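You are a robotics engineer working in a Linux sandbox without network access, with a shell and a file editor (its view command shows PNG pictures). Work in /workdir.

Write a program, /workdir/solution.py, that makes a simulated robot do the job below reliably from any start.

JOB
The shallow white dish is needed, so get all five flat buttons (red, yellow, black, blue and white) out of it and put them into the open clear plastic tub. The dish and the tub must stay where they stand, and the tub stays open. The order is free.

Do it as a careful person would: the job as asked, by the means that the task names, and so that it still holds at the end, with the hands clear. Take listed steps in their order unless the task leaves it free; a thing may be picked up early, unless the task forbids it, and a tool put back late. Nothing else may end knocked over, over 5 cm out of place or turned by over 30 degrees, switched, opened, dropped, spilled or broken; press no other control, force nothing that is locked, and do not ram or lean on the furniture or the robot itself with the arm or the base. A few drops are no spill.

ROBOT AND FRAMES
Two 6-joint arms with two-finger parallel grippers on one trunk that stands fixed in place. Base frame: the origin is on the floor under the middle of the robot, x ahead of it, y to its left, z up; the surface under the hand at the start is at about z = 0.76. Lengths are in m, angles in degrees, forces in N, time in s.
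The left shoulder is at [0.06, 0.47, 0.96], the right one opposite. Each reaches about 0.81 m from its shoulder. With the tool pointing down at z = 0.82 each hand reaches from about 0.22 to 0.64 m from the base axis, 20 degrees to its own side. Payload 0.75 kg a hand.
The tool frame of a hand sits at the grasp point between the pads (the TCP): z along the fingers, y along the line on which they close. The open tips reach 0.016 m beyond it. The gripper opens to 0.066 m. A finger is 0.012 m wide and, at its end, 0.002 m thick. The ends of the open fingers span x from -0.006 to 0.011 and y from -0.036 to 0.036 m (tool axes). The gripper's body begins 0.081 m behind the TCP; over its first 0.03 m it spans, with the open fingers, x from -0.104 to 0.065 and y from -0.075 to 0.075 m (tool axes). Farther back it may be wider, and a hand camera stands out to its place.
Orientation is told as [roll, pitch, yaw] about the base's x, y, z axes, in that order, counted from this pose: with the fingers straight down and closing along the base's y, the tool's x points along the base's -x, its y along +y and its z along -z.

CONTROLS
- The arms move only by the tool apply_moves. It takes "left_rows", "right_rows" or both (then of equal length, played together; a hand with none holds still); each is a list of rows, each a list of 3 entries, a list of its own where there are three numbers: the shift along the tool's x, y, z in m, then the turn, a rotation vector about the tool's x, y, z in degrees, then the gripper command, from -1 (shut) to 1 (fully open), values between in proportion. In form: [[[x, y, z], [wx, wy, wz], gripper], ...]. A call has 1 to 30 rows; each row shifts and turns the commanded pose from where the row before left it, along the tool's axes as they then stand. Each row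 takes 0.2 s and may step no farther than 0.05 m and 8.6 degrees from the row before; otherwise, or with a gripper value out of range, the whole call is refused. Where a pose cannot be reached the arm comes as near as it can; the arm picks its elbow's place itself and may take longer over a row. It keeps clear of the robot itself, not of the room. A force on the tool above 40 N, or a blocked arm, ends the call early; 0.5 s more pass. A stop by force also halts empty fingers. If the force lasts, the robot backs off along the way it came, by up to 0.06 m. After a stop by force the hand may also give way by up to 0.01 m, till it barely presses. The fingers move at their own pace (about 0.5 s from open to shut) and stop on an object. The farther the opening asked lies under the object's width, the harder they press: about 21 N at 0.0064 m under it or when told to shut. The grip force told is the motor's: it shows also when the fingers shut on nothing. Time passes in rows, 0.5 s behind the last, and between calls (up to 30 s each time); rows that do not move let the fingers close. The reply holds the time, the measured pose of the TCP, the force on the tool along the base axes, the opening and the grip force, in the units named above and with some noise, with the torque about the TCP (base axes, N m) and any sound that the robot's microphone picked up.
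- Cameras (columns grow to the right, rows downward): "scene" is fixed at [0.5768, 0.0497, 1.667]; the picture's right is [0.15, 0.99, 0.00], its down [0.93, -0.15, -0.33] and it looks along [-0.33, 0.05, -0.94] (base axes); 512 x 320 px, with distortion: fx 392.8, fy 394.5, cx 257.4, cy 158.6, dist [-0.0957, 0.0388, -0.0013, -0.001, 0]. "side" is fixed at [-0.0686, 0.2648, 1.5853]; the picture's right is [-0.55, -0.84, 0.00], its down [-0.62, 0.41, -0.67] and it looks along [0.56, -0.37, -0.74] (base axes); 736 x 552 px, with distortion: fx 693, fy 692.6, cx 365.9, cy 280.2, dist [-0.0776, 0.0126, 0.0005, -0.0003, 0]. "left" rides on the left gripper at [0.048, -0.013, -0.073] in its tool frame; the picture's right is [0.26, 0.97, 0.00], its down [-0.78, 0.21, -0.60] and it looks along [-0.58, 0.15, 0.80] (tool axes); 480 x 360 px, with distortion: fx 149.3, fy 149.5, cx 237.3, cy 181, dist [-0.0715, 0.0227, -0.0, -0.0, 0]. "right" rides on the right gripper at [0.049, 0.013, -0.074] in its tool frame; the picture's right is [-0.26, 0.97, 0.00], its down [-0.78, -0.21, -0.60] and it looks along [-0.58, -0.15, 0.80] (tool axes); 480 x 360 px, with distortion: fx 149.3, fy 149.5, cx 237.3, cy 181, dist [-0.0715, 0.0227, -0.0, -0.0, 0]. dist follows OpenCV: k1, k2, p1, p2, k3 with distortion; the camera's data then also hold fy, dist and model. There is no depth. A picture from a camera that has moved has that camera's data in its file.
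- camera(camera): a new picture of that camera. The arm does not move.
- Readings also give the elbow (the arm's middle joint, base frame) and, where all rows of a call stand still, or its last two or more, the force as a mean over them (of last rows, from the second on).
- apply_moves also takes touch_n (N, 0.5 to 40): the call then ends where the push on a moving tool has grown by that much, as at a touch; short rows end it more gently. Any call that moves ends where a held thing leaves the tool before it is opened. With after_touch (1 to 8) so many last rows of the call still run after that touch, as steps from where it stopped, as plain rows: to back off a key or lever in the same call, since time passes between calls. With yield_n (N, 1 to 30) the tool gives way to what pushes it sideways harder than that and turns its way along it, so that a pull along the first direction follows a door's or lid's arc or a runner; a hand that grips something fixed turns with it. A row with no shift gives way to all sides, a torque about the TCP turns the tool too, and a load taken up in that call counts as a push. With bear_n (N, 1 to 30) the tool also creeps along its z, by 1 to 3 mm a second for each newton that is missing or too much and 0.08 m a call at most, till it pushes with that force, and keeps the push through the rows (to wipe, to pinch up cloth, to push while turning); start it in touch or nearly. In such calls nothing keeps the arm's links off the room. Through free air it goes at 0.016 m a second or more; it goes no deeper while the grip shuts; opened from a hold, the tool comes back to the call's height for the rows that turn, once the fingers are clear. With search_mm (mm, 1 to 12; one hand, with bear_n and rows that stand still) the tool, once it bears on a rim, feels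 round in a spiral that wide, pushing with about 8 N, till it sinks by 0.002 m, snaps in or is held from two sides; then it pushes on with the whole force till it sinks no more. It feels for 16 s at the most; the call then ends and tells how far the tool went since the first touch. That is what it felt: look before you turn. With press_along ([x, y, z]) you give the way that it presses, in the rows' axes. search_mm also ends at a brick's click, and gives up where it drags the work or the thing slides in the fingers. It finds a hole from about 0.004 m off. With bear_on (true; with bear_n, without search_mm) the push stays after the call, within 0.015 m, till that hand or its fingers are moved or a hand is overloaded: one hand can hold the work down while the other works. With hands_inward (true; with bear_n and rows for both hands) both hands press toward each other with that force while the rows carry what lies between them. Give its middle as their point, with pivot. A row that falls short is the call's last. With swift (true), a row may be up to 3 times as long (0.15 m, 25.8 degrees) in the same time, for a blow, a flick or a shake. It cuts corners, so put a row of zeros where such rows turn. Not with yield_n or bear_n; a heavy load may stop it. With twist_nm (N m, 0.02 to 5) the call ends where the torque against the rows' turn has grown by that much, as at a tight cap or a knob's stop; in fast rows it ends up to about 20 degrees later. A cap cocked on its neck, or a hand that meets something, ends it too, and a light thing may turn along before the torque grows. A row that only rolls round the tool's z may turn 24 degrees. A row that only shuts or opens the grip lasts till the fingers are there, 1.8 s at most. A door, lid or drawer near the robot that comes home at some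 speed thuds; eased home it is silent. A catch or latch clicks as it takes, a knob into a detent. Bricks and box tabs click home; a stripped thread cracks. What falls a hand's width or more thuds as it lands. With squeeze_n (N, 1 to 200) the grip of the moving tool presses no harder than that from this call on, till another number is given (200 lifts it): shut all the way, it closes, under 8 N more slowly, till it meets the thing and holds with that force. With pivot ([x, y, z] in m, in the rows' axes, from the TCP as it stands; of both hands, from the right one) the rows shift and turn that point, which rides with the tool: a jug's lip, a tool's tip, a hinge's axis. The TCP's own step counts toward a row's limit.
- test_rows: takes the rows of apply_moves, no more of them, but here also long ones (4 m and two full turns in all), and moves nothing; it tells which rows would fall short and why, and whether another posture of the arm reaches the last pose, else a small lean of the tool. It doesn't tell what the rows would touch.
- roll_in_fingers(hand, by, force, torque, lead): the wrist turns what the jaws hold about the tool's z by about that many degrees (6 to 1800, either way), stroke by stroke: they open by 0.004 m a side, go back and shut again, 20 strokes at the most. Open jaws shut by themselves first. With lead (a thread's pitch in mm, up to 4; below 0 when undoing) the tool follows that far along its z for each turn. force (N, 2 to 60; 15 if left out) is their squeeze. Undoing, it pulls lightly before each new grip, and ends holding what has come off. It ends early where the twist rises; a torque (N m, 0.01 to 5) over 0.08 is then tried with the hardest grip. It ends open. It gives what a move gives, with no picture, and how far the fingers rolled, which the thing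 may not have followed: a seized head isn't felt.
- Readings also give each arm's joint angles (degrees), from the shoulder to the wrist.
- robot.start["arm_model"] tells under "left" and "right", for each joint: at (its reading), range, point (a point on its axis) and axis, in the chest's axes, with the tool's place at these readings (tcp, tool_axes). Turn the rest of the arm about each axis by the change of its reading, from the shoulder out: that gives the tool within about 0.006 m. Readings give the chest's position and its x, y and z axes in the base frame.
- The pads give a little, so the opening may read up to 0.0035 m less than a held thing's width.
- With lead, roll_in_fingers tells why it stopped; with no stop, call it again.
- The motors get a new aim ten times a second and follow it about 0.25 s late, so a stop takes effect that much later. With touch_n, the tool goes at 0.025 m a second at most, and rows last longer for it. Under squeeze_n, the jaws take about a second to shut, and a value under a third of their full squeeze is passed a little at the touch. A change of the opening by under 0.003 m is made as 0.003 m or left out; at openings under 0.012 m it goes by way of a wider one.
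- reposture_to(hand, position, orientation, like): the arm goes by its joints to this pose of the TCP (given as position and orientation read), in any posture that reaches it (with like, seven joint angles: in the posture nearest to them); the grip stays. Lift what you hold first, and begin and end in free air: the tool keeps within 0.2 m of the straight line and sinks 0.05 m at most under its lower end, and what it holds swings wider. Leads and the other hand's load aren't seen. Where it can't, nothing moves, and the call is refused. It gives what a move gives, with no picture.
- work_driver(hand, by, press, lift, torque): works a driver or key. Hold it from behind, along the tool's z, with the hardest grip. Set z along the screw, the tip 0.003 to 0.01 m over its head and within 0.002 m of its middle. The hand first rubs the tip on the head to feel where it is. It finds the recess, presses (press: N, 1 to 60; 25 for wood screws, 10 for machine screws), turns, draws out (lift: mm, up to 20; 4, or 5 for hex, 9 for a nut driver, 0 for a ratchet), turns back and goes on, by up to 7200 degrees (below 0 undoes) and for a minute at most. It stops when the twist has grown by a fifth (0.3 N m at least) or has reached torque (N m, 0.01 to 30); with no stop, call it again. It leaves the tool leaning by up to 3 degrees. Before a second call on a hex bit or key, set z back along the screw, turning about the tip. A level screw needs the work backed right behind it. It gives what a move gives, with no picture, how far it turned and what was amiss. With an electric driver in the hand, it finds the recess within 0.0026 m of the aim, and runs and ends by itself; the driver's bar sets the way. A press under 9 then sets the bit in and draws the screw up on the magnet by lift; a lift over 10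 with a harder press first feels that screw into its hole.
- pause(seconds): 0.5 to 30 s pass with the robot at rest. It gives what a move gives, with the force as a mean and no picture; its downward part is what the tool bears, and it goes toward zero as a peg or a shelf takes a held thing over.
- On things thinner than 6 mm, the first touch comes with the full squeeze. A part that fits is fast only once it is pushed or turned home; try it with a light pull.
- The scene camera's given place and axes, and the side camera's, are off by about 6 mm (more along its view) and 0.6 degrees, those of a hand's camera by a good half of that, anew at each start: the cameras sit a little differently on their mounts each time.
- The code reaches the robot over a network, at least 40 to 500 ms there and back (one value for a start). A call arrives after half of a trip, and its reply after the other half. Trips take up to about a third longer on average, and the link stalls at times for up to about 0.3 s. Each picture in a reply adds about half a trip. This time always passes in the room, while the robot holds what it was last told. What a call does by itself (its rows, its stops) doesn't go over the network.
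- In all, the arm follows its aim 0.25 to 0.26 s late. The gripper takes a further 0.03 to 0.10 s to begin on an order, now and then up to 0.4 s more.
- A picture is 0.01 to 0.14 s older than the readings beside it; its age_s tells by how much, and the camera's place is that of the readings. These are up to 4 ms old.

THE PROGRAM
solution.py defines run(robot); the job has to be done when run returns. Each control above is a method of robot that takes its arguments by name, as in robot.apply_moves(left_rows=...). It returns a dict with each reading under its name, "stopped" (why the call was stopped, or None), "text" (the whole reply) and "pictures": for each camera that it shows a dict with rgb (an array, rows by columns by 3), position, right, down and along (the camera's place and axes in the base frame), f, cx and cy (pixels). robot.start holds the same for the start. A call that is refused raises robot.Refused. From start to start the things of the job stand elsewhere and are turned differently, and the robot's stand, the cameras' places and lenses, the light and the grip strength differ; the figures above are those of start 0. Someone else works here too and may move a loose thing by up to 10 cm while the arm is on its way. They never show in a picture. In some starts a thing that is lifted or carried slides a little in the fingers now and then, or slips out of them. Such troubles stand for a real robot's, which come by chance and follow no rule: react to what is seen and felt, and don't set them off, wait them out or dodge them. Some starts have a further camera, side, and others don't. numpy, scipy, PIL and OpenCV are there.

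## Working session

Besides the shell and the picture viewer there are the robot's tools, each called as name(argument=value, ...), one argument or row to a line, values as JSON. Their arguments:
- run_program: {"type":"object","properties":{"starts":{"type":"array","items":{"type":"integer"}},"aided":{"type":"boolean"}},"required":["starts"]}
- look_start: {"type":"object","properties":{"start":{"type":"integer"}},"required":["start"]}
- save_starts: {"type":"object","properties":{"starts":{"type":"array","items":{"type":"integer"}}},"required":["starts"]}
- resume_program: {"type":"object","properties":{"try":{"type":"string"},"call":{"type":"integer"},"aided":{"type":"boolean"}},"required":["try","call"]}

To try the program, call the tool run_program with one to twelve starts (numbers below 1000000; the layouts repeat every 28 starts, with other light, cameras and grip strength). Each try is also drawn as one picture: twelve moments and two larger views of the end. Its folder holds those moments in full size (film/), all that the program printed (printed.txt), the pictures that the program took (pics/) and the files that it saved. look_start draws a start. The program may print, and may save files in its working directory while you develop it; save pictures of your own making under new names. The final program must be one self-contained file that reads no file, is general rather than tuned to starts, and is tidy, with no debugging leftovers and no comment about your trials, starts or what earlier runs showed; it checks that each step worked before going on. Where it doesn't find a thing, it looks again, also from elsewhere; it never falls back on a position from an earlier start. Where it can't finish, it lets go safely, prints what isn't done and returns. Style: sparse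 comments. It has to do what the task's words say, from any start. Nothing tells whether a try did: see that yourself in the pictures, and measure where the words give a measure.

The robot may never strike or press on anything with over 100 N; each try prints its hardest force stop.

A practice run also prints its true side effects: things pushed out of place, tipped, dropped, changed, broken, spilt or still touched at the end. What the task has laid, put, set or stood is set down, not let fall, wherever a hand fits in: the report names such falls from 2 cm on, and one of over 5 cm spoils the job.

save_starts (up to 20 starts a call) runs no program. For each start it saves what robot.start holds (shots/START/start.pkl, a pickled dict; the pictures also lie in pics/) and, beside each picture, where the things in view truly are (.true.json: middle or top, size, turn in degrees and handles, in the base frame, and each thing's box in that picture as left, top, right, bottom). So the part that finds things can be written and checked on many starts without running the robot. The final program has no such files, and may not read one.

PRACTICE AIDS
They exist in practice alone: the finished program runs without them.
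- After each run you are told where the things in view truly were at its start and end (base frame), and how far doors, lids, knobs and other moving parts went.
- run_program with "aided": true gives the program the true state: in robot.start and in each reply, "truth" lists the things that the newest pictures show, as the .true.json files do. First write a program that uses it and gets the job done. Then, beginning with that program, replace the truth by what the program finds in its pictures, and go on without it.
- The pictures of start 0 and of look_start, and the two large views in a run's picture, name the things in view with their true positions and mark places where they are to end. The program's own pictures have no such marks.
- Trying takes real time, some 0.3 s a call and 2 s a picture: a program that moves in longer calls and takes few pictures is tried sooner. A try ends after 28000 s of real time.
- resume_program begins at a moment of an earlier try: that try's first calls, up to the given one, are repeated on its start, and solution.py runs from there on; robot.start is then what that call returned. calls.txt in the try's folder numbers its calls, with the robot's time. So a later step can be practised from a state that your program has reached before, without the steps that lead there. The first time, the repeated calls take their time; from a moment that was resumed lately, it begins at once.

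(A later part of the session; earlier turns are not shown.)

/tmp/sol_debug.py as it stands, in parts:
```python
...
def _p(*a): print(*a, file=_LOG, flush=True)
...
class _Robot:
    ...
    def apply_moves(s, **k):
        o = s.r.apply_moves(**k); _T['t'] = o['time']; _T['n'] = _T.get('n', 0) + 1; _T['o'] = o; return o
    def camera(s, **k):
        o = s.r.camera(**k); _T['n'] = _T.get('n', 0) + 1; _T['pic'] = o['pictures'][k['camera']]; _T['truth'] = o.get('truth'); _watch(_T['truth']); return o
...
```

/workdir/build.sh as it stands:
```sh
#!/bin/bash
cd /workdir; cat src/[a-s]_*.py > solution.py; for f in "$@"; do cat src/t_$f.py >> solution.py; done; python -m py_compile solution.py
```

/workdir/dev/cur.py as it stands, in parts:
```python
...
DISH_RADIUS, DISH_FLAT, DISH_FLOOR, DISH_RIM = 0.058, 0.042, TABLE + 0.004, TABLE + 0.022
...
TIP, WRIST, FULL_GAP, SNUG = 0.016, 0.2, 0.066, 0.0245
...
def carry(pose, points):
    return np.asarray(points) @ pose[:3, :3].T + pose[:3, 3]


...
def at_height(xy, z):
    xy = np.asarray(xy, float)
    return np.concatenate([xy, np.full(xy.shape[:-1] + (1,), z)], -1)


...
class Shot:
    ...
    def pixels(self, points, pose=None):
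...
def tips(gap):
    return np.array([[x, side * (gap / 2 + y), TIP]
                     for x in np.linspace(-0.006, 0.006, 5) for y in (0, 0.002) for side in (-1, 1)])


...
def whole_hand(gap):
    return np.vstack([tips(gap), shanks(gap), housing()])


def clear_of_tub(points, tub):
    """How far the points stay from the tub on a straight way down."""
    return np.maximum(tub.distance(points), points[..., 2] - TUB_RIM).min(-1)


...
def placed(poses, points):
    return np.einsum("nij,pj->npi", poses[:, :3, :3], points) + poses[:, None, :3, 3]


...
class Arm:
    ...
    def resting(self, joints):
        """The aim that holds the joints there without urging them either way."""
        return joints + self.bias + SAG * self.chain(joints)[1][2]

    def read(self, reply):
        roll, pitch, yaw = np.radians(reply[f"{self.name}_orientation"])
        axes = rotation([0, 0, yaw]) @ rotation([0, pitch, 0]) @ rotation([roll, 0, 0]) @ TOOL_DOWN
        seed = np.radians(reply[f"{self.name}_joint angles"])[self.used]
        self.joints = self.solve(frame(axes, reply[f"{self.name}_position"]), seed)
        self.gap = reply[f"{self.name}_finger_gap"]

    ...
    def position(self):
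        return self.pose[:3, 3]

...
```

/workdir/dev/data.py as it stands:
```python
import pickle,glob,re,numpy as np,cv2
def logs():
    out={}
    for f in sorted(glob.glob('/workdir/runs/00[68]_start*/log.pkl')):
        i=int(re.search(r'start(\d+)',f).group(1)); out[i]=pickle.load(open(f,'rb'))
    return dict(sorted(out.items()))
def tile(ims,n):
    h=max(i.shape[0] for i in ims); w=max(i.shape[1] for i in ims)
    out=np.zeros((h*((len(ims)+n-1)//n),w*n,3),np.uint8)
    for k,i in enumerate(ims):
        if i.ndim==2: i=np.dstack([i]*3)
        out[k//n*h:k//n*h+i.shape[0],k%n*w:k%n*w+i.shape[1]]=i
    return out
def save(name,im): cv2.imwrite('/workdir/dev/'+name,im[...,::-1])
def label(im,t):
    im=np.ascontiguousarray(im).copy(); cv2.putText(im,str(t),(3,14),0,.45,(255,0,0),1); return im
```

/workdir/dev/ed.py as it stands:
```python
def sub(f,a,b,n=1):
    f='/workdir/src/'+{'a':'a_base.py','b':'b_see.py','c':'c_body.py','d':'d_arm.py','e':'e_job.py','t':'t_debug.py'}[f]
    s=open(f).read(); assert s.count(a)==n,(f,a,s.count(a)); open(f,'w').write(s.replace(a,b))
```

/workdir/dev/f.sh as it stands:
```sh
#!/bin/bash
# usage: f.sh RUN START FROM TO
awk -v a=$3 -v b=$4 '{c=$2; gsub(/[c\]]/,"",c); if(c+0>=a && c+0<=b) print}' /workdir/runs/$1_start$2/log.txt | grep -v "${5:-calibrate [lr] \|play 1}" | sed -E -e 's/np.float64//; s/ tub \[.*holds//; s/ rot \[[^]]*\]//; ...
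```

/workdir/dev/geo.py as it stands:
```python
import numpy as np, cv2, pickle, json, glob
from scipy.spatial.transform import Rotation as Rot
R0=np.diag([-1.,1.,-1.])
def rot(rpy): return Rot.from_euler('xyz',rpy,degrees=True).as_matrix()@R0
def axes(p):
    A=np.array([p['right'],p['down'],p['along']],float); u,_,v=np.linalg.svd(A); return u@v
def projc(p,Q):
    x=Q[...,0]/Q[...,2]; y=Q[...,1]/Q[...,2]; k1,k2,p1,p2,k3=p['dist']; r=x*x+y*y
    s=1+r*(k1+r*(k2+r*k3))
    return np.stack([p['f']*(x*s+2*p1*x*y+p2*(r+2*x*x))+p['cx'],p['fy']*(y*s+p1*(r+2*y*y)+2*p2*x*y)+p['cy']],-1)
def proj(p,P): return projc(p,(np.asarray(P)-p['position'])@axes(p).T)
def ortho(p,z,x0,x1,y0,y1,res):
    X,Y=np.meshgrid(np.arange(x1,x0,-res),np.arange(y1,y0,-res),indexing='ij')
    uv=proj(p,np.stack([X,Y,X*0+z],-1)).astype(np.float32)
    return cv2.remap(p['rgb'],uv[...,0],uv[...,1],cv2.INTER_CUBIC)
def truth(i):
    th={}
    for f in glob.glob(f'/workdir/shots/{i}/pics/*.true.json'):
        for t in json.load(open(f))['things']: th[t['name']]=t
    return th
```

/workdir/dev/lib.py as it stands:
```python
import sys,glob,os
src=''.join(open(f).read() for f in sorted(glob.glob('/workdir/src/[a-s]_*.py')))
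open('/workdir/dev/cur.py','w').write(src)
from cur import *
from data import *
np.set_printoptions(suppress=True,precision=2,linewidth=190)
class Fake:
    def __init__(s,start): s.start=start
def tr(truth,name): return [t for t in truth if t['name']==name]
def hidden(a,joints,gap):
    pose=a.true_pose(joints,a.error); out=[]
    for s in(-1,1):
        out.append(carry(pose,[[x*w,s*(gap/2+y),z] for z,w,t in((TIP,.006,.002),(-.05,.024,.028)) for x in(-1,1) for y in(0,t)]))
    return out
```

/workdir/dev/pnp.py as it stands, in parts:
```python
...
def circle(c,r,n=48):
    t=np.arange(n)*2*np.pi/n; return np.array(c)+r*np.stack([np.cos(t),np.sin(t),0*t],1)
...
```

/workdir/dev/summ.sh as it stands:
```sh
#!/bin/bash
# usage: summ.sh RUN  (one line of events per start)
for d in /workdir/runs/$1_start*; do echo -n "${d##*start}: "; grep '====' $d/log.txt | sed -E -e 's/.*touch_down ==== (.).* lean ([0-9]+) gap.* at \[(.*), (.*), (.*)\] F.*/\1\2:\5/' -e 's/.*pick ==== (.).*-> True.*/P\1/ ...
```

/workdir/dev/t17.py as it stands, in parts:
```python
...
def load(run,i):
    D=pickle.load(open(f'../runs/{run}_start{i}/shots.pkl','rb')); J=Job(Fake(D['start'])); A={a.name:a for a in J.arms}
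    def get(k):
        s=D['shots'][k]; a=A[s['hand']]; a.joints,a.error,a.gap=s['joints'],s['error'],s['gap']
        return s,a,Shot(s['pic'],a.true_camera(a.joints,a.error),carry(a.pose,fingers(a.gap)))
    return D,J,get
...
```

```bash
cd /workdir; dev/f.sh 015 74 4 66 'play 1\|shot\|check_tub' | cut -c1-150
```

```text
[5 c4] search ==== lying [('yellow', [381.5, -37.5]), ('red', [359.6, -21.2]), ('black', [402.8, -21.5]), ('blue', [367.6, 4.5])] done []
[12 c5] move r to [380.8, -14.6, 927.0] yaw 55 lean 2 err [2.4, -0.7, 2.2] gap 31.1  
[12 c6] look white[396.2, 13.8]0.60 yellow[383.0, -28.4]0.96 red[360.5, -10.9]0.97 blue[369.2, 15.0]0.98 black[405.1, -12.2]0.99
[16 c7] move r to [356.3, 2.6, 927.0] yaw -5 lean 2 err [-1.5, -1.2, -8.6] gap 31.1  
[16 c8] look white[391.8, 12.9]0.52 yellow[378.0, -27.7]0.97 blue[364.9, 14.7]0.98 red[356.1, -11.2]0.98 black[400.8, -13.1]0.98
[21 c9] move r to [405.4, -31.9, 927.0] yaw 115 lean 2 err [0.0, 0.8, 2.0] gap 31.1  
[21 c10] look white[398.7, 17.9]0.50 yellow[385.3, -23.6]0.95 red[364.0, -7.3]0.97 black[408.0, -8.7]0.98
[24 c11] move r to [380.8, -14.6, 927.0] yaw 55 lean 2 err [-0.0, -0.9, -0.2] gap 31.1  
[24 c12] look white[396.3, 14.5]0.71 yellow[382.9, -28.7]0.97 blue[369.4, 14.9]0.97 red[360.5, -11.3]0.98 black[405.0, -12.6]0.99
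[24 c12] calibrate r n14 j [-0.0, 0.2, 0.1, 0.2, 1.3, -1.3] s [0.0, -0.0, -0.9, -2.5, 2.7, 0.6] [-0.1, -0.1, -0.1] rms 0.40
[28 c13] move r to [280.0, -400.0, 1000.0] yaw 0 lean 0 err [1.4, 0.7, -0.6] gap 31.1  
[28 c14] survey True dish [380.8, -14.6] tub [353.5, -247.9] 0.8
[28 c14] calibrate r n14 j [-0.0, 0.2, 0.1, 0.2, 1.3, -1.3] s [6.5, -6.6, -0.9, -2.5, 2.7, 0.6] [-0.1, -0.1, -0.1] rms 0.40
[28 c14] calibrate ==== right ('blue', (0.0)) -> True False
[33 c15] move r to [367.3, 3.9, 927.0] yaw 38 lean 0 err [-1.2, -3.4, 4.0] gap 28.1  
[33 c16] calibrate r n19 j [-0.0, 0.3, 0.1, -0.1, 1.4, -0.8] s [5.6, -4.8, -1.1, -2.9, 2.7, 1.7] [-0.1, -0.2, -0.1] rms 0.42
[33 c16] look white[393.5, 2.6]0.63 yellow[381.9, -37.5]0.94 red[359.5, -21.9]0.98 blue[367.7, 3.6]0.98 black[402.5, -22.6]0.99
[37 c17] move r to [367.7, 3.6, 825.0] yaw 38 lean 0 err [-1.7, 3.0, -0.8] gap 28.1  
[37 c18] calibrate r n22 j [-0.0, 0.2, 0.1, 0.4, 0.7, -1.3] s [5.5, -10.3, -0.2, -2.4, 2.6, 1.2] [-0.2, -0.1, -0.1] rms 0.46
[37 c18] look white[393.0, 4.5]0.65 yellow[380.8, -37.4]0.96 blue[367.8, 3.9]0.97 red[359.6, -21.7]0.97
[40 c20] move r to [367.8, 3.9, 793.0] yaw 38 lean 0 err [0.5, -0.3, 0.3] gap 28.1  
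[40 c21] calibrate r n25 j [0.0, 0.3, 0.1, 0.4, 0.8, -1.3] s [6.2, -9.9, -0.6, -2.5, 2.6, 1.2] [-0.2, -0.2, -0.1] rms 0.46
[40 c21] look white[393.6, 3.7]0.57 yellow[381.5, -37.5]0.91 blue[367.7, 3.7]0.92 red[359.8, -21.7]0.96
[42 c22] move r to [367.7, 3.7, 789.0] yaw 38 lean 0 err [-0.1, -0.4, -0.6] gap 28.1  
[44 c23] move r to [367.6, 3.3, 784.5] yaw 37 lean 0 err [-1.0, -1.7, -2.6] gap 28.1  
[50 c29] touch_down ==== True lean 0 gap 28 at [1.0, -0.1, -1.4]
[51 c30] grip r gap 0.0 at [369.9, 3.5, 778.7] 26.0 
[53 c31] grip r gap 28.1 at [369.9, 3.7, 779.0] 0.1 
[55 c32] move r to [369.9, 3.7, 825.0] yaw 38 lean 0 err [-0.3, 1.3, -1.0] gap 28.1  
[55 c32] pick ==== right ('blue',) -> False False
[59 c33] move r to [280.0, -400.0, 1000.0] yaw 0 lean 0 err [-1.5, 1.4, -2.6] gap 28.1  
[59 c34] survey True dish [380.8, -14.4] tub [353.6, -248.1] 0.74
[66 c35] move r to [360.0, -21.0, 927.0] yaw 105 lean 0 err [0.7, -3.5, 0.8] gap 28.1  
[66 c36] look white[393.5, 2.5]0.62 yellow[381.6, -39.1]0.96 red[359.5, -22.5]0.98 blue[369.6, 2.3]0.98 black[402.3, -23.2]0.99
[69 c37] move r to [359.5, -22.5, 825.0] yaw 105 lean 0 err [2.3, 2.2, 4.1] gap 28.1  
[69 c38] calibrate r n29 j [0.0, 0.2, 0.2, 0.3, 0.3, -1.2] s [4.2, -11.5, -0.2, -3.1, 3.4, 0.2] [-0.0, 0.0, -0.1] rms 0.48
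[69 c38] look white[394.2, 1.8]0.53 yellow[381.3, -38.1]0.94 blue[369.9, 2.3]0.95 black[403.2, -23.1]0.96 red[360.1, -22.6]0.98
[72 c40] move r to [360.1, -22.6, 793.0] yaw 105 lean 0 err [0.1, 0.4, 0.1] gap 28.1  
[72 c41] calibrate r n32 j [0.0, 0.2, 0.2, 0.3, 0.3, -1.2] s [4.0, -11.6, -0.1, -3.2, 3.4, 0.2] [-0.0, 0.0, -0.1] rms 0.47
[72 c41] look black[403.3, -23.2]0.90 red[360.2, -22.6]0.93 yellow[381.8, -38.3]0.94
[75 c42] move r to [360.2, -22.6, 789.0] yaw 105 lean 0 err [0.3, 0.3, -0.2] gap 28.1  
[76 c43] move r to [360.5, -22.3, 784.5] yaw 105 lean 0 err [-0.1, -0.3, -0.2] gap 28.1  
[83 c49] touch_down ==== True lean 0 gap 28 at [0.3, 0.2, -0.9]
[84 c50] grip r gap 0.0 at [360.5, -22.0, 779.5] 26.1 
[87 c51] grip r gap 28.1 at [360.7, -21.6, 779.8] 0.1 
[89 c52] move r to [360.7, -21.6, 825.0] yaw 105 lean 0 err [0.4, 0.1, -0.9] gap 28.1  
[89 c52] pick ==== right ('red',) -> False False
[93 c53] move r to [280.0, -400.0, 1000.0] yaw 0 lean 0 err [0.2, -0.2, -4.1] gap 28.1  
[93 c54] survey True dish [380.9, -14.7] tub [353.7, -248.1] 0.76
[100 c55] move r to [382.2, -37.2, 927.0] yaw 0 lean 0 err [-0.1, 1.6, -0.7] gap 28.1  
[100 c56] look white[394.3, 3.9]0.70 yellow[365.4, -43.2]0.96 red[361.3, -20.7]0.96 blue[370.1, 3.6]0.98 black[403.8, -21.8]0.99
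[104 c57] move r to [365.4, -43.2, 825.0] yaw 60 lean 0 err [-1.1, 0.2, -0.1] gap 28.1  
[104 c58] calibrate r n33 j [-0.0, 0.3, 0.1, 0.3, 0.3, -1.4] s [3.8, -12.1, -0.3, -3.3, 3.4, 0.2] [0.0, 0.1, -0.1] rms 0.46
[104 c58] look white[393.7, 2.7]0.63 yellow[365.1, -43.6]0.95 black[403.4, -23.4]0.96
[107 c60] move r to [365.1, -43.6, 793.0] yaw 60 lean 0 err [0.7, -1.7, 0.9] gap 28.1  
[107 c61] calibrate r n34 j [-0.0, 0.3, 0.1, 0.3, 0.3, -1.4] s [3.8, -12.0, -0.3, -3.3, 3.4, 0.2] [0.0, 0.1, -0.1] rms 0.46
[107 c61] look white[393.9, 2.5]0.57 yellow[365.3, -43.7]0.91
[110 c62] move r to [365.3, -43.7, 789.0] yaw 60 lean 0 err [-1.1, -1.2, 0.2] gap 28.1  
[111 c63] move r to [365.3, -43.7, 789.0] yaw 60 lean 0 err [0.1, 0.6, 0.3] gap 28.1  
[112 c64] move r to [365.4, -43.1, 784.5] yaw 60 lean 0 err [-0.1, 0.5, 1.4] gap 28.1  
```

```bash
cd /workdir; dev/f.sh 015 74 24 29 'shot\|check_tub' | cut -c1-150;  dev/f.sh 015 74 44 49 'shot\|check_tub' | cut -c1-150; dev/f.sh 015 74 65 76 'shot\|check_tub' | cut -c1-150; grep -E 'touch_down|grip . gap (0|1|20|21)|pick ====' runs/015_start74/log.txt | sed -E 's/ tub .*//' | cut -c1-120 | sed -n '7,60p'
```

```text
[45 c24] play 1 z [366.4, 1.3, 779.9]
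[46 c25] play 1 z [366.9, 2.2, 779.6]
[47 c26] play 1 z [367.0, 2.4, 778.8]
[48 c27] play 1 z [367.2, 2.6, 778.6]
[49 c28] play 1 z [367.8, 3.2, 778.6]
[50 c29] play 1 z [368.7, 3.6, 778.6]
[50 c29] touch_down ==== True lean 0 gap 28 at [1.0, -0.1, -1.4]
[78 c44] play 1 z [360.0, -23.4, 781.5]
[78 c45] play 1 z [360.4, -22.9, 781.0]
[80 c46] play 1 z [360.4, -23.1, 779.5]
[80 c47] play 1 z [360.5, -22.9, 779.2]
[82 c48] play 1 z [360.5, -22.4, 779.2]
[83 c49] play 1 z [360.5, -22.3, 779.1]
[83 c49] touch_down ==== True lean 0 gap 28 at [0.3, 0.2, -0.9]
[114 c65] play 1 z [365.2, -42.8, 785.1]
[115 c66] play 1 z [364.4, -43.4, 782.0]
[116 c67] play 1 z [364.5, -43.4, 780.5]
[117 c68] play 1 z [364.7, -42.9, 780.2]
[118 c69] play 1 z [365.1, -42.2, 779.4]
[119 c70] play 1 z [365.4, -41.7, 779.0]
[120 c71] play 1 z [365.6, -41.8, 778.8]
[121 c72] play 1 z [365.0, -42.3, 776.3]
[121 c72] touch_down ==== True lean 0 gap 28 at [-0.3, 1.4, -3.7]
[122 c73] grip r gap 20.3 at [365.0, -42.4, 776.2] 33.0 
[124 c74] move r to [365.0, -42.4, 825.0] yaw 60 lean 0 err [-0.6, 0.5, 3.1] gap 20.3  
[124 c74] calibrate r n34 j [-0.0, 0.1, 0.0, 0.4, 0.4, -1.2] s [3.8, -12.9, 1.1, -3.1, 4.0, 2.9] [0.1, 0.1, -0.1] rms 0.46
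[124 c74] pick ==== right ('yellow',) -> True True
[128 c75] move r to [369.5, -245.7, 927.0] yaw 8 lean 0 err [-2.4, 2.0, 2.2] gap 20.3  
[128 c76] ==== TRUE button dish [379.0, -2.0, 772.0] -90.0 0
[121 c72] touch_down ==== True lean 0 gap 28 at [-0.3, 1.4, -3.7] F [-12.4, -17.7, 3.0]
[122 c73] grip r gap 20.3 at [365.0, -42.4, 776.2] 33.0 F [-2.1, -4.2, 4.5] 
[124 c74] pick ==== right ('yellow',) -> True
[167 c99] touch_down ==== True lean 0 gap 25 at [0.4, 0.0, -0.6] F [-5.4, -6.9, 7.9]
[169 c100] grip r gap 20.3 at [403.4, -24.7, 779.5] 32.9 F [-5.9, -8.9, 7.5] 
[171 c101] pick ==== right ('black',) -> True
[210 c122] touch_down ==== True lean 10 gap 24 at [0.5, -1.8, -0.1] F [-8.1, -10.4, 5.7]
[211 c123] grip r gap 0.0 at [394.7, 0.8, 780.7] 24.4 F [-6.8, -9.0, 5.8] 
[216 c125] pick ==== right ('white',) -> False
[263 c151] touch_down ==== True lean 0 gap 31 at [-1.1, 1.3, -1.0] F [-12.2, 20.5, 3.6]
[264 c152] grip l gap 20.5 at [359.6, -21.7, 779.0] 32.8 F [-4.1, 7.7, 6.1] 
[266 c153] pick ==== left ('red',) -> True
[279 c161] touch_down ==== True lean 0 gap 20 at [-0.6, 1.3, 0.5] F [2.6, -4.8, 7.8]
[309 c181] touch_down ==== True lean 0 gap 24 at [1.7, 0.7, -0.3] F [1.7, 2.3, 8.5]
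[310 c182] grip r gap 0.0 at [267.4, 3.9, 775.4] 26.0 F [1.4, 4.3, 6.6] 
[314 c184] pick ==== right ('red',) -> False
[324 c188] pick ==== right ('red',) -> False
[349 c203] touch_down ==== True lean 10 gap 25 at [-0.5, -0.2, -0.5] F [5.9, 15.8, 7.9]
[351 c204] grip r gap 20.3 at [290.3, 76.9, 776.4] 33.1 F [9.2, 22.8, 7.0] 
[353 c205] pick ==== right ('red',) -> True
[390 c227] touch_down ==== True lean 0 gap 24 at [-0.5, -0.4, 0.4] F [-12.6, 18.2, 4.9]
[391 c228] grip l gap 20.5 at [368.8, 1.9, 780.0] 33.1 F [-1.7, 5.6, 5.8] 
[393 c229] pick ==== left ('blue',) -> True
[407 c239] touch_down ==== True lean 0 gap 20 at [0.5, 1.2, 0.3] F [-4.1, 8.3, 7.3]
[438 c258] touch_down ==== True lean 0 gap 24 at [-1.3, 0.4, -0.2] F [1.1, -1.3, 7.3]
[439 c259] grip r gap 20.3 at [268.3, 1.6, 775.8] 32.9 F [5.7, 13.3, 10.7] 
[441 c260] pick ==== right ('blue',) -> True
[462 c270] pick ==== left ('white',) -> False
[474 c276] pick ==== left ('white',) -> False
[533 c313] touch_down ==== True lean 10 gap 24 at [-1.1, 0.3, 0.5] F [-13.6, -21.5, 5.4]
[535 c314] grip r gap 0.0 at [405.1, 4.2, 781.3] 24.0 F [-13.8, -21.3, 4.3] 
[539 c316] pick ==== right ('white',) -> False
[565 c334] touch_down ==== True lean 0 gap 25 at [0.9, -0.5, -0.1] F [8.1, -12.7, 10.2]
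[567 c335] grip l gap 20.3 at [418.4, 6.0, 780.1] 33.1 F [-16.5, 17.3, 5.2] 
[569 c336] pick ==== left ('white',) -> True
[584 c346] touch_down ==== True lean 0 gap 20 at [0.2, 0.7, 0.2] F [-1.0, 2.4, 8.4]
[615 c365] touch_down ==== True lean 0 gap 24 at [0.4, 1.0, -0.0] F [0.1, 0.8, 8.0]
[616 c366] grip r gap 20.5 at [268.9, 0.5, 776.0] 33.0 F [-4.4, -7.4, 5.3] 
[618 c367] pick ==== right ('white',) -> True
```

```bash
cd /workdir/dev; cat > t24.py <<'E'
from t17 import *
run,i=sys.argv[1],int(sys.argv[2]); ns=[int(x) for x in sys.argv[3:]]
D,J,get=load(run,i); ims=[]
for k,s in enumerate(D['shots']):
    if s['n'] in ns:
        s,a,shot=get(k); im=s['pic']['rgb']; Z=4
        c=shot.pixels(carry(a.pose,[0,0,TIP])).astype(int); x0,y0=c[0]-55,c[1]-45
        im=cv2.resize(im[y0:y0+90,x0:x0+110],None,fx=Z,fy=Z,interpolation=cv2.INTER_CUBIC)
        im=np.uint8(255*(im/255.)**.6)
        for p in shot.pixels(carry(a.pose,tips(a.gap))): cv2.circle(im,tuple(np.int32((p-[x0,y0]+.5)*Z)),1,(0,255,0))
        for p in shot.pixels(at_height(carry(a.pose,tips(a.gap))[:,:2],DISH_FLOOR+.003)): cv2.circle(im,tuple(np.int32((p-[x0,y0]+.5)*Z)),1,(255,0,255))
        ims.append(label(im,(i,s['n'],a.name)))
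save('v.png',tile(ims,3))
E
grep -E 'look' ../runs/015_start74/log.txt | awk '{print $2}' | tr '\n' ' '; python3 t24.py 015 74 21 41 61 76 94 116
```

```text
c6] c8] c10] c12] c16] c18] c21] c36] c38] c41] c56] c58] c61] c80] c84] c86] c89] c107] c111] c113] c116] c129] c131] c133] c135] c139] c141] c144] c164] c168] c170] c173] c188] c193] c195] c198] c211] c215] c217] c220] c242] c246] c248] c251] c266] c270] c276] c282] c284] c286] c288] c290] c292] c295] c297] c300] c302] c305] c320] c322] c325] c349] c353] c355] c358] c373] 
```

```bash
cd /workdir/dev; python3 t24.py 015 74 21 41 61 89 116 305
```

```text
(no output)
```

View /workdir/dev/v.png

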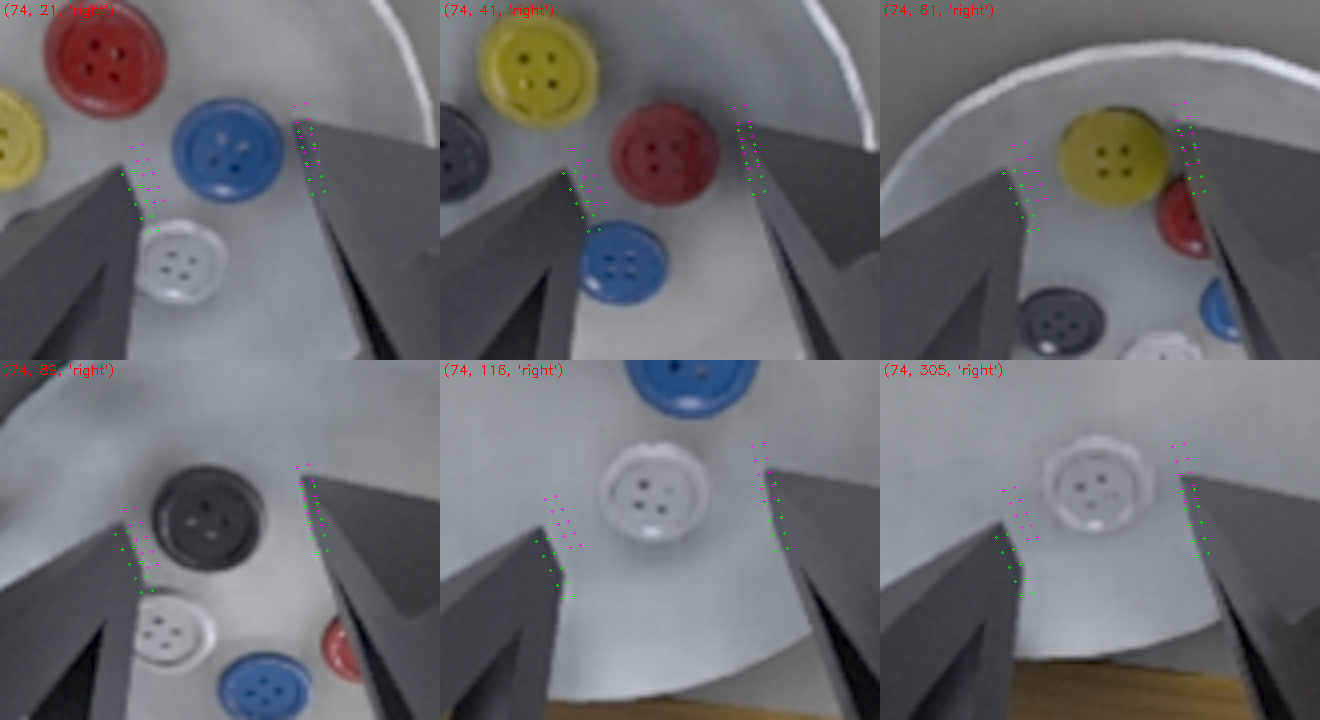

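```bash
cd /workdir; cat > solution.py <<'E'
import numpy as np, pickle
def run(robot):
    out=[]
    def pic():
        r=robot.camera(camera="right"); out.append((r['pictures']['right'],r.get('truth')))
        print([ (t['centre'],t['tilt']) for t in r.get('truth',[]) if t['name'].startswith('button')])
    def mv(rows):
        r=robot.apply_moves(right_rows=rows); print(r['right_position'],r['right_orientation'],r['right_force'],r['right_finger_gap'],r['stopped']); return r
    g=2*.028/.066-1
    pic(); r=mv([[[0,0,0],[0,0,0],g]]); print([k for k in r])
    for k in range(8): mv([[[0,0,.0015],[0,0,0],g]])
    pic()
    mv([[[0,0,0],[0,0,0],-1]]*3); pic()
    pickle.dump(out,open('out.pkl','wb'))
E
```

```text
(no output)
```

resume_program(
  try="015_start74",
  call=48,
  aided=true,
)

```text
start 74: the program ran to its end; ended at 94 s after 13 calls; force stops 0; side effects: button dish is still touched; button is still touched; picture: runs/017_start74/film.png
truly, at the start (base frame, m): button middle [0.38, -0.023, 0.766], turned -90.0 degrees; plastic tub middle [0.351, -0.237, 0.818], turned -81.0 degrees; button middle [0.358, -0.007, 0.766], turned -90.0 degrees; button middle [0.402, -0.007, 0.766], turned -90.0 degrees; button middle [0.366, 0.019, 0.766], turned -90.0 degrees; button middle [0.394, 0.019, 0.766], turned -90.0 degrees; button dish middle [0.38, 0.0, 0.772], turned -90.0 degrees; sewing thread middle [0.535, -0.318, 0.76]
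truly, at the end (base frame, m): button middle [0.385, -0.024, 0.766], turned -86.0 degrees; plastic tub middle [0.351, -0.237, 0.818], turned -81.0 degrees; button middle [0.359, -0.005, 0.766], turned -86.0 degrees; button middle [0.406, -0.004, 0.766], turned -91.0 degrees; button middle [0.372, 0.022, 0.766], turned -90.0 degrees; button middle [0.398, 0.022, 0.766], turned -91.0 degrees; button dish middle [0.385, 0.003, 0.772], turned -90.0 degrees; pair of shorts middle [0.617, -0.096, 0.766], its own corners [[0.539, 0.037, 0.761], [0.525, 0.041, 0.761], [0.555, -0.321, 0.762], [0.505, -0.198, 0.762]], 56% lying open; sewing thread middle [0.535, -0.318, 0.76]; handwritten list middle [0.644, 0.427, 0.76], its own corners [[0.517, 0.441, 0.76], [0.588, 0.312, 0.76], [0.772, 0.412, 0.76], [0.701, 0.542, 0.76]], 100% lying open
[([0.38, -0.022, 0.768], 15), ([0.358, -0.007, 0.766], 0), ([0.402, -0.007, 0.766], 0), ([0.368, 0.018, 0.766], 0), ([0.394, 0.019, 0.766], 0), ([0.38, 0.0, 0.772], 0)]
[0.3587, -0.0085, 0.7824] [-0.8, -0.7, 104.0] [-3.4, -4.5, 8.0] 0.0281 None
['stopped', 'text', 'time', 'left_position', 'left_orientation', 'left_force', 'left_mean force', 'left_ft_torque', 'left_finger_gap', 'left_grasp_force', 'left_joint angles', 'left_elbow', 'right_position', 'right_orientation', 'right_force', 'right_mean force', 'right_ft_torque', 'right_finger_gap', 'right_grasp_force', 'right_joint angles', 'right_elbow', "right joints allow a turn about the tool's z of", 'chest position', 'chest axes', 'truth', 'pictures']
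[0.3587, -0.0091, 0.7793] [-0.5, -0.5, 103.8] [-2.0, -3.3, 7.2] 0.0281 None
[0.3588, -0.0091, 0.7793] [-0.6, -0.5, 103.6] [-9.3, -14.7, 9.0] 0.0281 None
[0.3589, -0.009, 0.7793] [-0.6, -0.5, 103.6] [-9.9, -16.2, 10.4] 0.0281 None
[0.3592, -0.0088, 0.7792] [-0.7, -0.5, 103.6] [-2.4, -5.1, 12.9] 0.0284 None
[0.3592, -0.0086, 0.7793] [-0.7, -0.6, 103.6] [-0.4, -0.9, 16.5] 0.0286 None
[0.3594, -0.0083, 0.7793] [-0.8, -0.7, 103.6] [-5.2, -5.4, 16.2] 0.0286 None
[0.3594, -0.0079, 0.7793] [-0.9, -0.7, 103.6] [-7.0, -10.6, 16.0] 0.0286 None
[0.3596, -0.0077, 0.7794] [-0.9, -0.8, 103.6] [-7.4, -11.9, 16.3] 0.0286 None
[([0.383, -0.025, 0.766], 0), ([0.359, -0.006, 0.766], 0), ([0.403, -0.006, 0.766], 0), ([0.369, 0.02, 0.766], 0), ([0.395, 0.02, 0.766], 0), ([0.381, 0.001, 0.772], 0)]
[0.3595, -0.007, 0.7794] [-1.0, -0.9, 103.6] [-9.4, -14.2, 16.5] 0.0205 None
[([0.385, -0.024, 0.766], 0), ([0.359, -0.005, 0.766], 0), ([0.406, -0.004, 0.766], 0), ([0.372, 0.021, 0.766], 0), ([0.398, 0.022, 0.766], 0), ([0.385, 0.003, 0.772], 0)]
```

```bash
cd /workdir/dev; cat > t25.py <<'E'
from lib import *
O=pickle.load(open('../runs/017_start74/out.pkl','rb')); ims=[]
for p,t in O:
    im=p['rgb'][95:185,150:260]; im=cv2.resize(im,None,fx=4,fy=4,interpolation=cv2.INTER_CUBIC); ims.append(np.uint8(255*(im/255.)**.6))
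save('v.png',tile(ims,3))
E
python3 t25.py
```

```text
(no output)
```

View /workdir/dev/v.png

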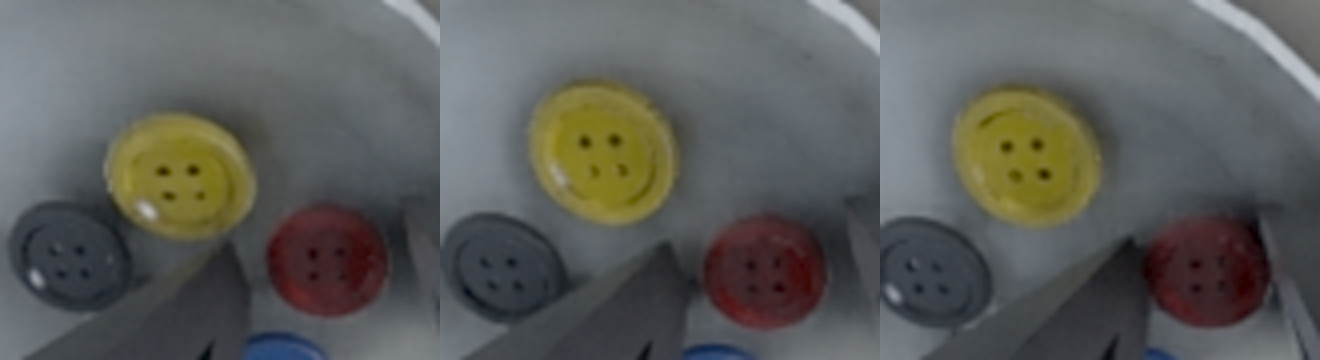

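```bash
cd /workdir/dev; cat > t26.py <<'E'
from t17 import *
ims=[]
for d in sorted(glob.glob('../runs/015_start*')):
    i=int(d.split('start')[-1]); D,J,get=load('015',i); got=set()
    for k in range(len(D['shots']))[::-1]:
        s,a,shot=get(k)
        if a.position[2]<.8 and a.name not in got:
            got.add(a.name); im=s['pic']['rgb']; Z=4
            c=shot.pixels(carry(a.pose,[0,0,TIP])).astype(int); x0,y0=c[0]-40,c[1]-25
            im=cv2.resize(im[y0:y0+55,x0:x0+80],None,fx=Z,fy=Z,interpolation=cv2.INTER_CUBIC)
            im=np.uint8(255*(im/255.)**.6)
            for p in shot.pixels(carry(a.pose,tips(a.gap)[[0,1,16,17]])): cv2.circle(im,tuple(np.int32((p-[x0,y0]+.5)*Z)),2,(0,255,0))
            ims.append(label(im,(i,a.name)))
save('v.png',tile(ims[:20],4))
E
python3 t26.py
```

```text
(no output)
```

View /workdir/dev/v.png

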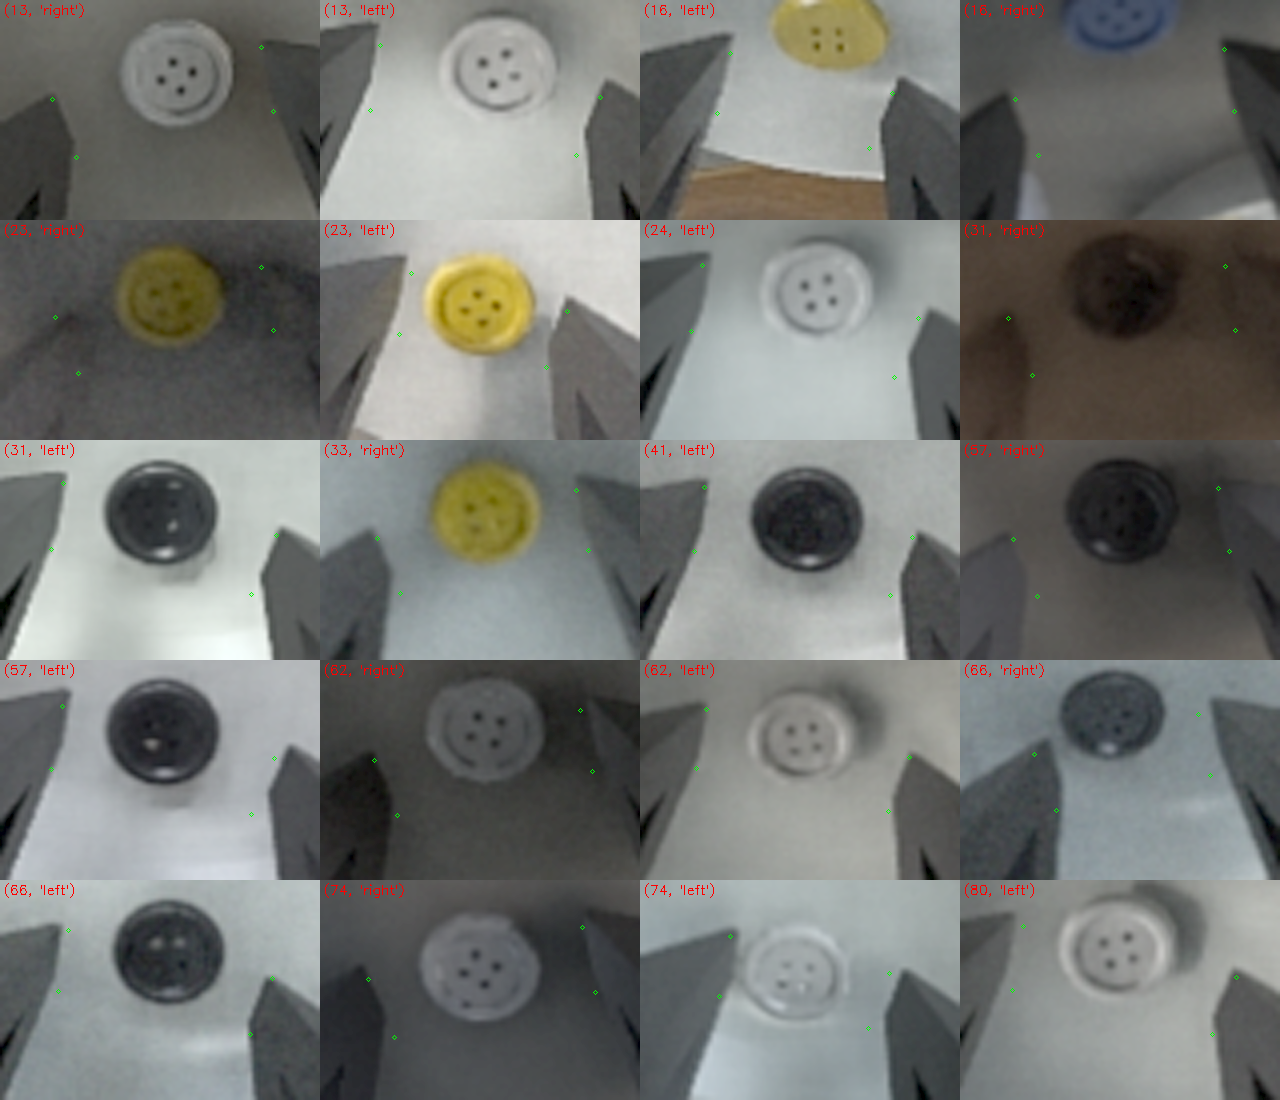

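```bash
cd /workdir; cp /tmp/sol_debug.py solution.py; grep -n 'FAIL' runs/015_start66/log.txt runs/015_start31/log.txt runs/015_start13/log.txt | sed -E 's/.*start([0-9]+).log.txt:[0-9]+:/\1 /; s/ rot \[[^]]*\]//' | cut -c1-170; grep -B14 'touch_down.*False' runs/015_start66/log.txt | grep -v 'shot\|calib' | sed -E 's/ rot \[[^]]*\]//' | cut -c1-170
```

```text
66 [50 c30] move l to [407.0, 42.9, 825.0] yaw -75 lean 0 err [-1.7, 1.6, -13.0] gap 20.5 F [-0.3, 0.8, -9.8] ==== FAIL 
66 [114 c71] move r to [305.3, 37.0, 825.0] yaw 67 lean 1 err [0.1, -4.3, -11.1] gap 20.5 F [-1.5, -4.3, -8.6] ==== FAIL 
66 [205 c129] move r to [408.1, -141.6, 801.0] yaw 95 lean 0 err [3.4, 4.2, 6.3] gap 20.1 F [4.7, 4.1, 6.3] ==== FAIL 
66 [298 c188] move r to [295.4, 41.0, 825.0] yaw 67 lean 1 err [-2.1, -4.3, -7.8] gap 20.5 F [-3.5, -4.7, -8.3] ==== FAIL 
66 [398 c251] move r to [293.5, 46.7, 825.0] yaw 68 lean 0 err [-0.9, -3.3, -7.7] gap 20.5 F [-0.6, 0.4, -8.1] ==== FAIL 
66 [428 c268] move l to [446.5, 35.4, 789.0] yaw -15 lean 0 err [-1.8, 2.9, -7.7] gap 35.7 F [22.6, -24.2, -5.1] ==== FAIL 
66 [430 c269] move l to [444.7, 38.4, 825.0] yaw -15 lean 1 err [-3.9, 3.2, -11.7] gap 35.7 F [0.8, -1.7, -7.8] ==== FAIL 
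66 [457 c287] move r to [443.2, 38.9, 825.0] yaw 37 lean 16 err [-2.3, -2.7, -11.2] gap 20.1 F [0.2, 0.7, -8.4] ==== FAIL 
31 [74 c41] move r to [375.3, 22.5, 825.0] yaw 38 lean 5 err [-1.6, -2.8, -9.5] gap 20.3 F [0.8, 1.5, -7.6] ==== FAIL 
31 [253 c144] move l to [369.9, -3.3, 825.0] yaw 15 lean 0 err [-1.9, 3.0, -7.9] gap 20.3 F [1.2, -2.1, -7.2] ==== FAIL 
31 [342 c203] move l to [421.3, -8.9, 825.0] yaw -15 lean 6 err [-2.8, 3.7, -11.9] gap 20.3 F [-2.1, 4.6, -8.7] ==== FAIL 
31 [346 c204] move l to [258.0, 0.0, 825.0] yaw -38 lean 0 err [1.2, 1.0, -10.1] gap 20.3 F [9.2, -22.7, -4.5] ==== FAIL 
13 [49 c34] move l to [290.8, -98.2, 927.0] yaw -72 lean 18 err [1.4, 1.6, -0.7] gap 0.0 F [6.2, -14.3, 4.3] ==== FAIL stopped in row 12 (left hand): the held thing left 
13 [168 c122] move r to [287.9, 41.8, 825.0] yaw 68 lean 0 err [-2.1, -3.4, -6.9] gap 20.0 F [0.3, 0.1, -9.1] ==== FAIL 
13 [174 c125] move r to [403.3, -93.4, 801.0] yaw 20 lean 0 err [5.3, 2.6, 6.0] gap 20.0 F [2.2, 2.5, 5.5] ==== FAIL 
[419 c260] move l to [446.0, 35.0, 927.0] yaw -15 lean 0 err [3.3, 0.6, 0.3] gap 35.7 F [-18.0, 22.7, -3.5]  
[419 c261] look black[446.1, 35.4]0.99
[421 c262] move l to [445.4, 35.6, 825.5] yaw -15 lean 5 err [-4.0, -0.9, -4.4] gap 35.7 F [-8.9, 11.3, 3.0]  
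[421 c263] look black[446.1, 35.2]0.98
[421 c264] check_tub past the arm [410.3, -157.6] 0.81 0.990 
[424 c265] move l to [446.1, 35.2, 793.0] yaw -15 lean 0 err [1.0, -0.7, -0.7] gap 35.7 F [-15.7, 17.6, 3.5]  
[424 c266] look black[446.5, 35.4]0.97
[427 c267] move l to [446.5, 35.4, 789.0] yaw -15 lean 0 err [0.9, -1.3, 0.8] gap 35.7 F [16.0, -17.5, -1.3]  
[428 c268] move l to [446.5, 35.4, 789.0] yaw -15 lean 0 err [-1.8, 2.9, -7.7] gap 35.7 F [22.6, -24.2, -5.1] ==== FAIL 
[428 c268] touch_down ==== False lean 0 gap 36 at [-1.8, 2.9, 1.3] F [22.6, -24.2, -5.1]
```

```bash
cd /workdir; cat > solution.py <<'E'
def run(robot):
    r=robot.apply_moves(right_rows=[[[0,0,.005],[0,0,0],0.09]]*3)
    print({k:v for k,v in r.items() if k not in('truth','pictures','text') and not k.startswith(('left','chest'))})
    print(r['text'][:300])
    r=robot.apply_moves(right_rows=[[[0,0,-.01],[0,0,0],0.09]]*3)
    print({k:v for k,v in r.items() if k not in('truth','pictures','text') and not k.startswith(('left','chest'))})
E
```

```text
(no output)
```

resume_program(
  try="015_start16",
  call=67,
  aided=true,
)

```text
start 16: the program ran to its end; ended at 118 s after 2 calls; force stops 0; side effects: none; picture: runs/018_start16/film.png
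truly, at the start (base frame, m): button middle [0.38, 0.077, 0.766], turned -90.0 degrees; plastic tub middle [0.366, -0.107, 0.818], turned 92.0 degrees; button middle [0.358, 0.093, 0.766], turned -90.0 degrees; button middle [0.402, 0.093, 0.766], turned -90.0 degrees; button middle [0.366, 0.119, 0.766], turned -90.0 degrees; button middle [0.394, 0.119, 0.766], turned -90.0 degrees; button dish middle [0.38, 0.1, 0.772], turned -90.0 degrees; threaded needle middle [0.491, -0.053, 0.76], turned -9.0 degrees; sewing thread middle [0.535, -0.218, 0.76]
truly, at the end (base frame, m): button middle [0.379, 0.075, 0.766], turned -89.0 degrees; plastic tub middle [0.37, -0.025, 0.818], turned 92.0 degrees; button middle [0.357, 0.091, 0.766], turned -89.0 degrees; button middle [0.399, 0.09, 0.766], turned -90.0 degrees; button middle [0.272, 0.046, 0.762], turned -135.0 degrees; button middle [0.393, 0.117, 0.766], turned -90.0 degrees; button dish middle [0.378, 0.098, 0.772], turned -90.0 degrees; threaded needle middle [0.491, -0.053, 0.76], turned -9.0 degrees; pair of shorts middle [0.617, 0.004, 0.766], its own corners [[0.539, 0.137, 0.761], [0.525, 0.141, 0.761], [0.555, -0.221, 0.762], [0.505, -0.098, 0.762]], 56% lying open; sewing thread middle [0.535, -0.218, 0.76]
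{'stopped': None, 'time': 116.3, 'right_position': [0.2684, 0.0528, 0.7912], 'right_orientation': [-1.0, 25.9, 150.6], 'right_force': [-4.2, -23.9, 4.1], 'right_ft_torque': [0.49, 0.06, 0.23], 'right_finger_gap': 0.036, 'right_grasp_force': 0.1, 'right_joint angles': [76.9, 60.3, 0.0, 46.4, -25.5, 81.0, -68.2], 'right_elbow': [0.1261, -0.1872, 1.057], 'right hand out of reach, approached as far as the arm can': "row 1 (row 1: the arm would meet the robot's body; short by 0.005 m and 0.0 degrees)", "right joints allow a turn about the tool's z of": [30.0, 0.0]}
time: 116.3
left_position: [0.2819, 0.4045, 0.9986]
left_orientation: [-0.9, -1.9, -2.6]
left_force: [3.0, -0.6, -0.8]
left_ft_torque: [0.01, -0.07, -0.01]
left_finger_gap: 0.0307
left_grasp_force: 0.0
left_joint angles: [16.0, -24.4, 0.0, 125.9, 0.5, 76.4, 13.3]
left_elbow: [-0.0069, 0.489, 1.2579]
{'stopped': None, 'time': 117.6, 'right_position': [0.2557, 0.0542, 0.8035], 'right_orientation': [0.4, 26.4, 151.1], 'right_force': [-3.4, -20.0, -3.5], 'right_ft_torque': [0.32, -0.15, 0.21], 'right_finger_gap': 0.036, 'right_grasp_force': 0.1, 'right_joint angles': [78.2, 60.4, 0.0, 43.9, -25.1, 85.0, -68.5], 'right_elbow': [0.1188, -0.1861, 1.057], "right joints allow a turn about the tool's z of": [240.0, -100.0]}
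```

```bash
cd /workdir/dev; cat > e3.py <<'E'
from ed import sub
sub('a','''TIP, WRIST, FULL_GAP, SNUG = 0.016, 0.2, 0.066, 0.0245
''','''PLATFORM_FRONT, PLATFORM_TOP = 0.19, 0.83

TIP, PAD, WRIST, FULL_GAP, SNUG = 0.016, 0.0025, 0.2, 0.066, 0.0245
''')
sub('a','''TABLE + 0.116

PLATFORM''','''TABLE + 0.116
PLATFORM''')
sub('c','[[[x * width, side','[[[PAD + x * width, side')
sub('c','[[x, side * (gap / 2 + y), TIP]','[[PAD + x, side * (gap / 2 + y), TIP]')
sub('c','lowest = axes @ [-0.006 * np.sign(lean), 0, TIP]','lowest = axes @ [PAD - 0.006 * np.sign(lean), 0, TIP]')
sub('c','xy - (axes @ [aside, 0, TIP])[:2]','xy - (axes @ [PAD + aside, 0, TIP])[:2]')
sub('c','''    by_tub = clear_of_tub(placed(poses, whole_hand(FULL_GAP / 2)), tub)
''','''    hands = placed(poses, whole_hand(FULL_GAP / 2))
    by_tub = clear_of_tub(hands, tub)
    by_robot = np.maximum(hands[..., 0] - PLATFORM_FRONT, hands[..., 2] - PLATFORM_TOP).min(-1)
''')
sub('c','''by_tub / 0.02,
''','''by_tub / 0.02, by_robot / 0.015,
''')
sub('d','''            if reply["stopped"]:
                self.recover''','''            if reply["stopped"] or any("out of reach" in key for key in reply):
                self.recover''')
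sub('d','''        for arm in self.arms:
            arm.read(reply)
            arm.aim = arm.joints
''','''        self.aim = self.resting(self.joints)
        for arm in self.arms if reply["stopped"] else ():
            arm.read(reply)
            arm.aim = arm.joints
''')
sub('t',"""_T['o'] = o; return o""","""_T['o'] = o; [_p(f"[{_T['t']:.0f} c{_T['n']}] ==== SHORT", v) for q, v in o.items() if 'out of reach' in q]; return o""")
E
python3 e3.py; cd ..; sed -i 's/(BLIND|NOTUB)/(BLIND|NOTUB|SHORT)/' dev/summ.sh; ./build.sh debug; cat dev/t8.py | head -40
```

```text
from lib import *
import geo,time
ang=np.radians(-90+72*np.arange(5)); L=logs(); ims=[]
for i in range(28):
    st=pickle.load(open(f'../shots/{i}/start.pkl','rb')); J=Job(Fake(st)); T=geo.truth(i)
    J.dish=dish=Thing(DISH,np.array(T['button dish']['centre'][:2]),DISH_RIM); J.tub=tub=Thing(TUB,np.array(T['plastic tub']['centre'][:2]),TUB_RIM,np.radians(T['plastic tub']['yaw']))
    msg=f"{i} {dish.xy} {tub.xy} falls "+' '.join(f"{plan_release(a,tub)[1]*1000:.0f}" for a in J.arms); t0=time.time()
    J.lying={c:Thing(BUTTON,dish.xy+.0232*heading(x),.766,colour=c) for c,x in zip(COLOURS,ang)}
    while J.lying:
        ch=J.choose()
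        if ch is None: msg+=' none'; break
        p=J.plan(*ch); msg+=f" {ch[0].name[0]}{p[0]:.1f}/{np.degrees(norm(yaw_and_lean(p[1])[1])):.0f}/{p[2]*1000:.0f}"; del J.lying[ch[1]]
    t1=time.time()
    p=L[i]['log'][0]['pic'] if i in L else None
    if p is None:
        import cur
        old=cur.bare_table; cur.bare_table=lambda s,pl,d: np.minimum(pl[...,0]-.265,.51-pl[...,0])
    else: J.overview=Shot(p,camera_pose(p))
    xy=J.handover_spot()
    if p is None: cur.bare_table=old
    if xy is not None:
        msg+=f" | {'' if p else '~'}spot {np.round(xy*1000)} tub {tub.distance(xy)*1000:.0f} dish {dish.distance(xy)*1000:.0f} "
        for a in J.arms:
            q=plan_grasp(a,xy,dish,tub,[]); msg+=f" {a.name[0]}{q[0]:.1f}/{np.degrees(norm(yaw_and_lean(q[1])[1])):.0f}/{clear_of_tub(carry(q[1],whole_hand(q[2])),tub)*1000:.0f}"
    print(msg,f"{t1-t0:.1f}s {time.time()-t1:.1f}s")
```

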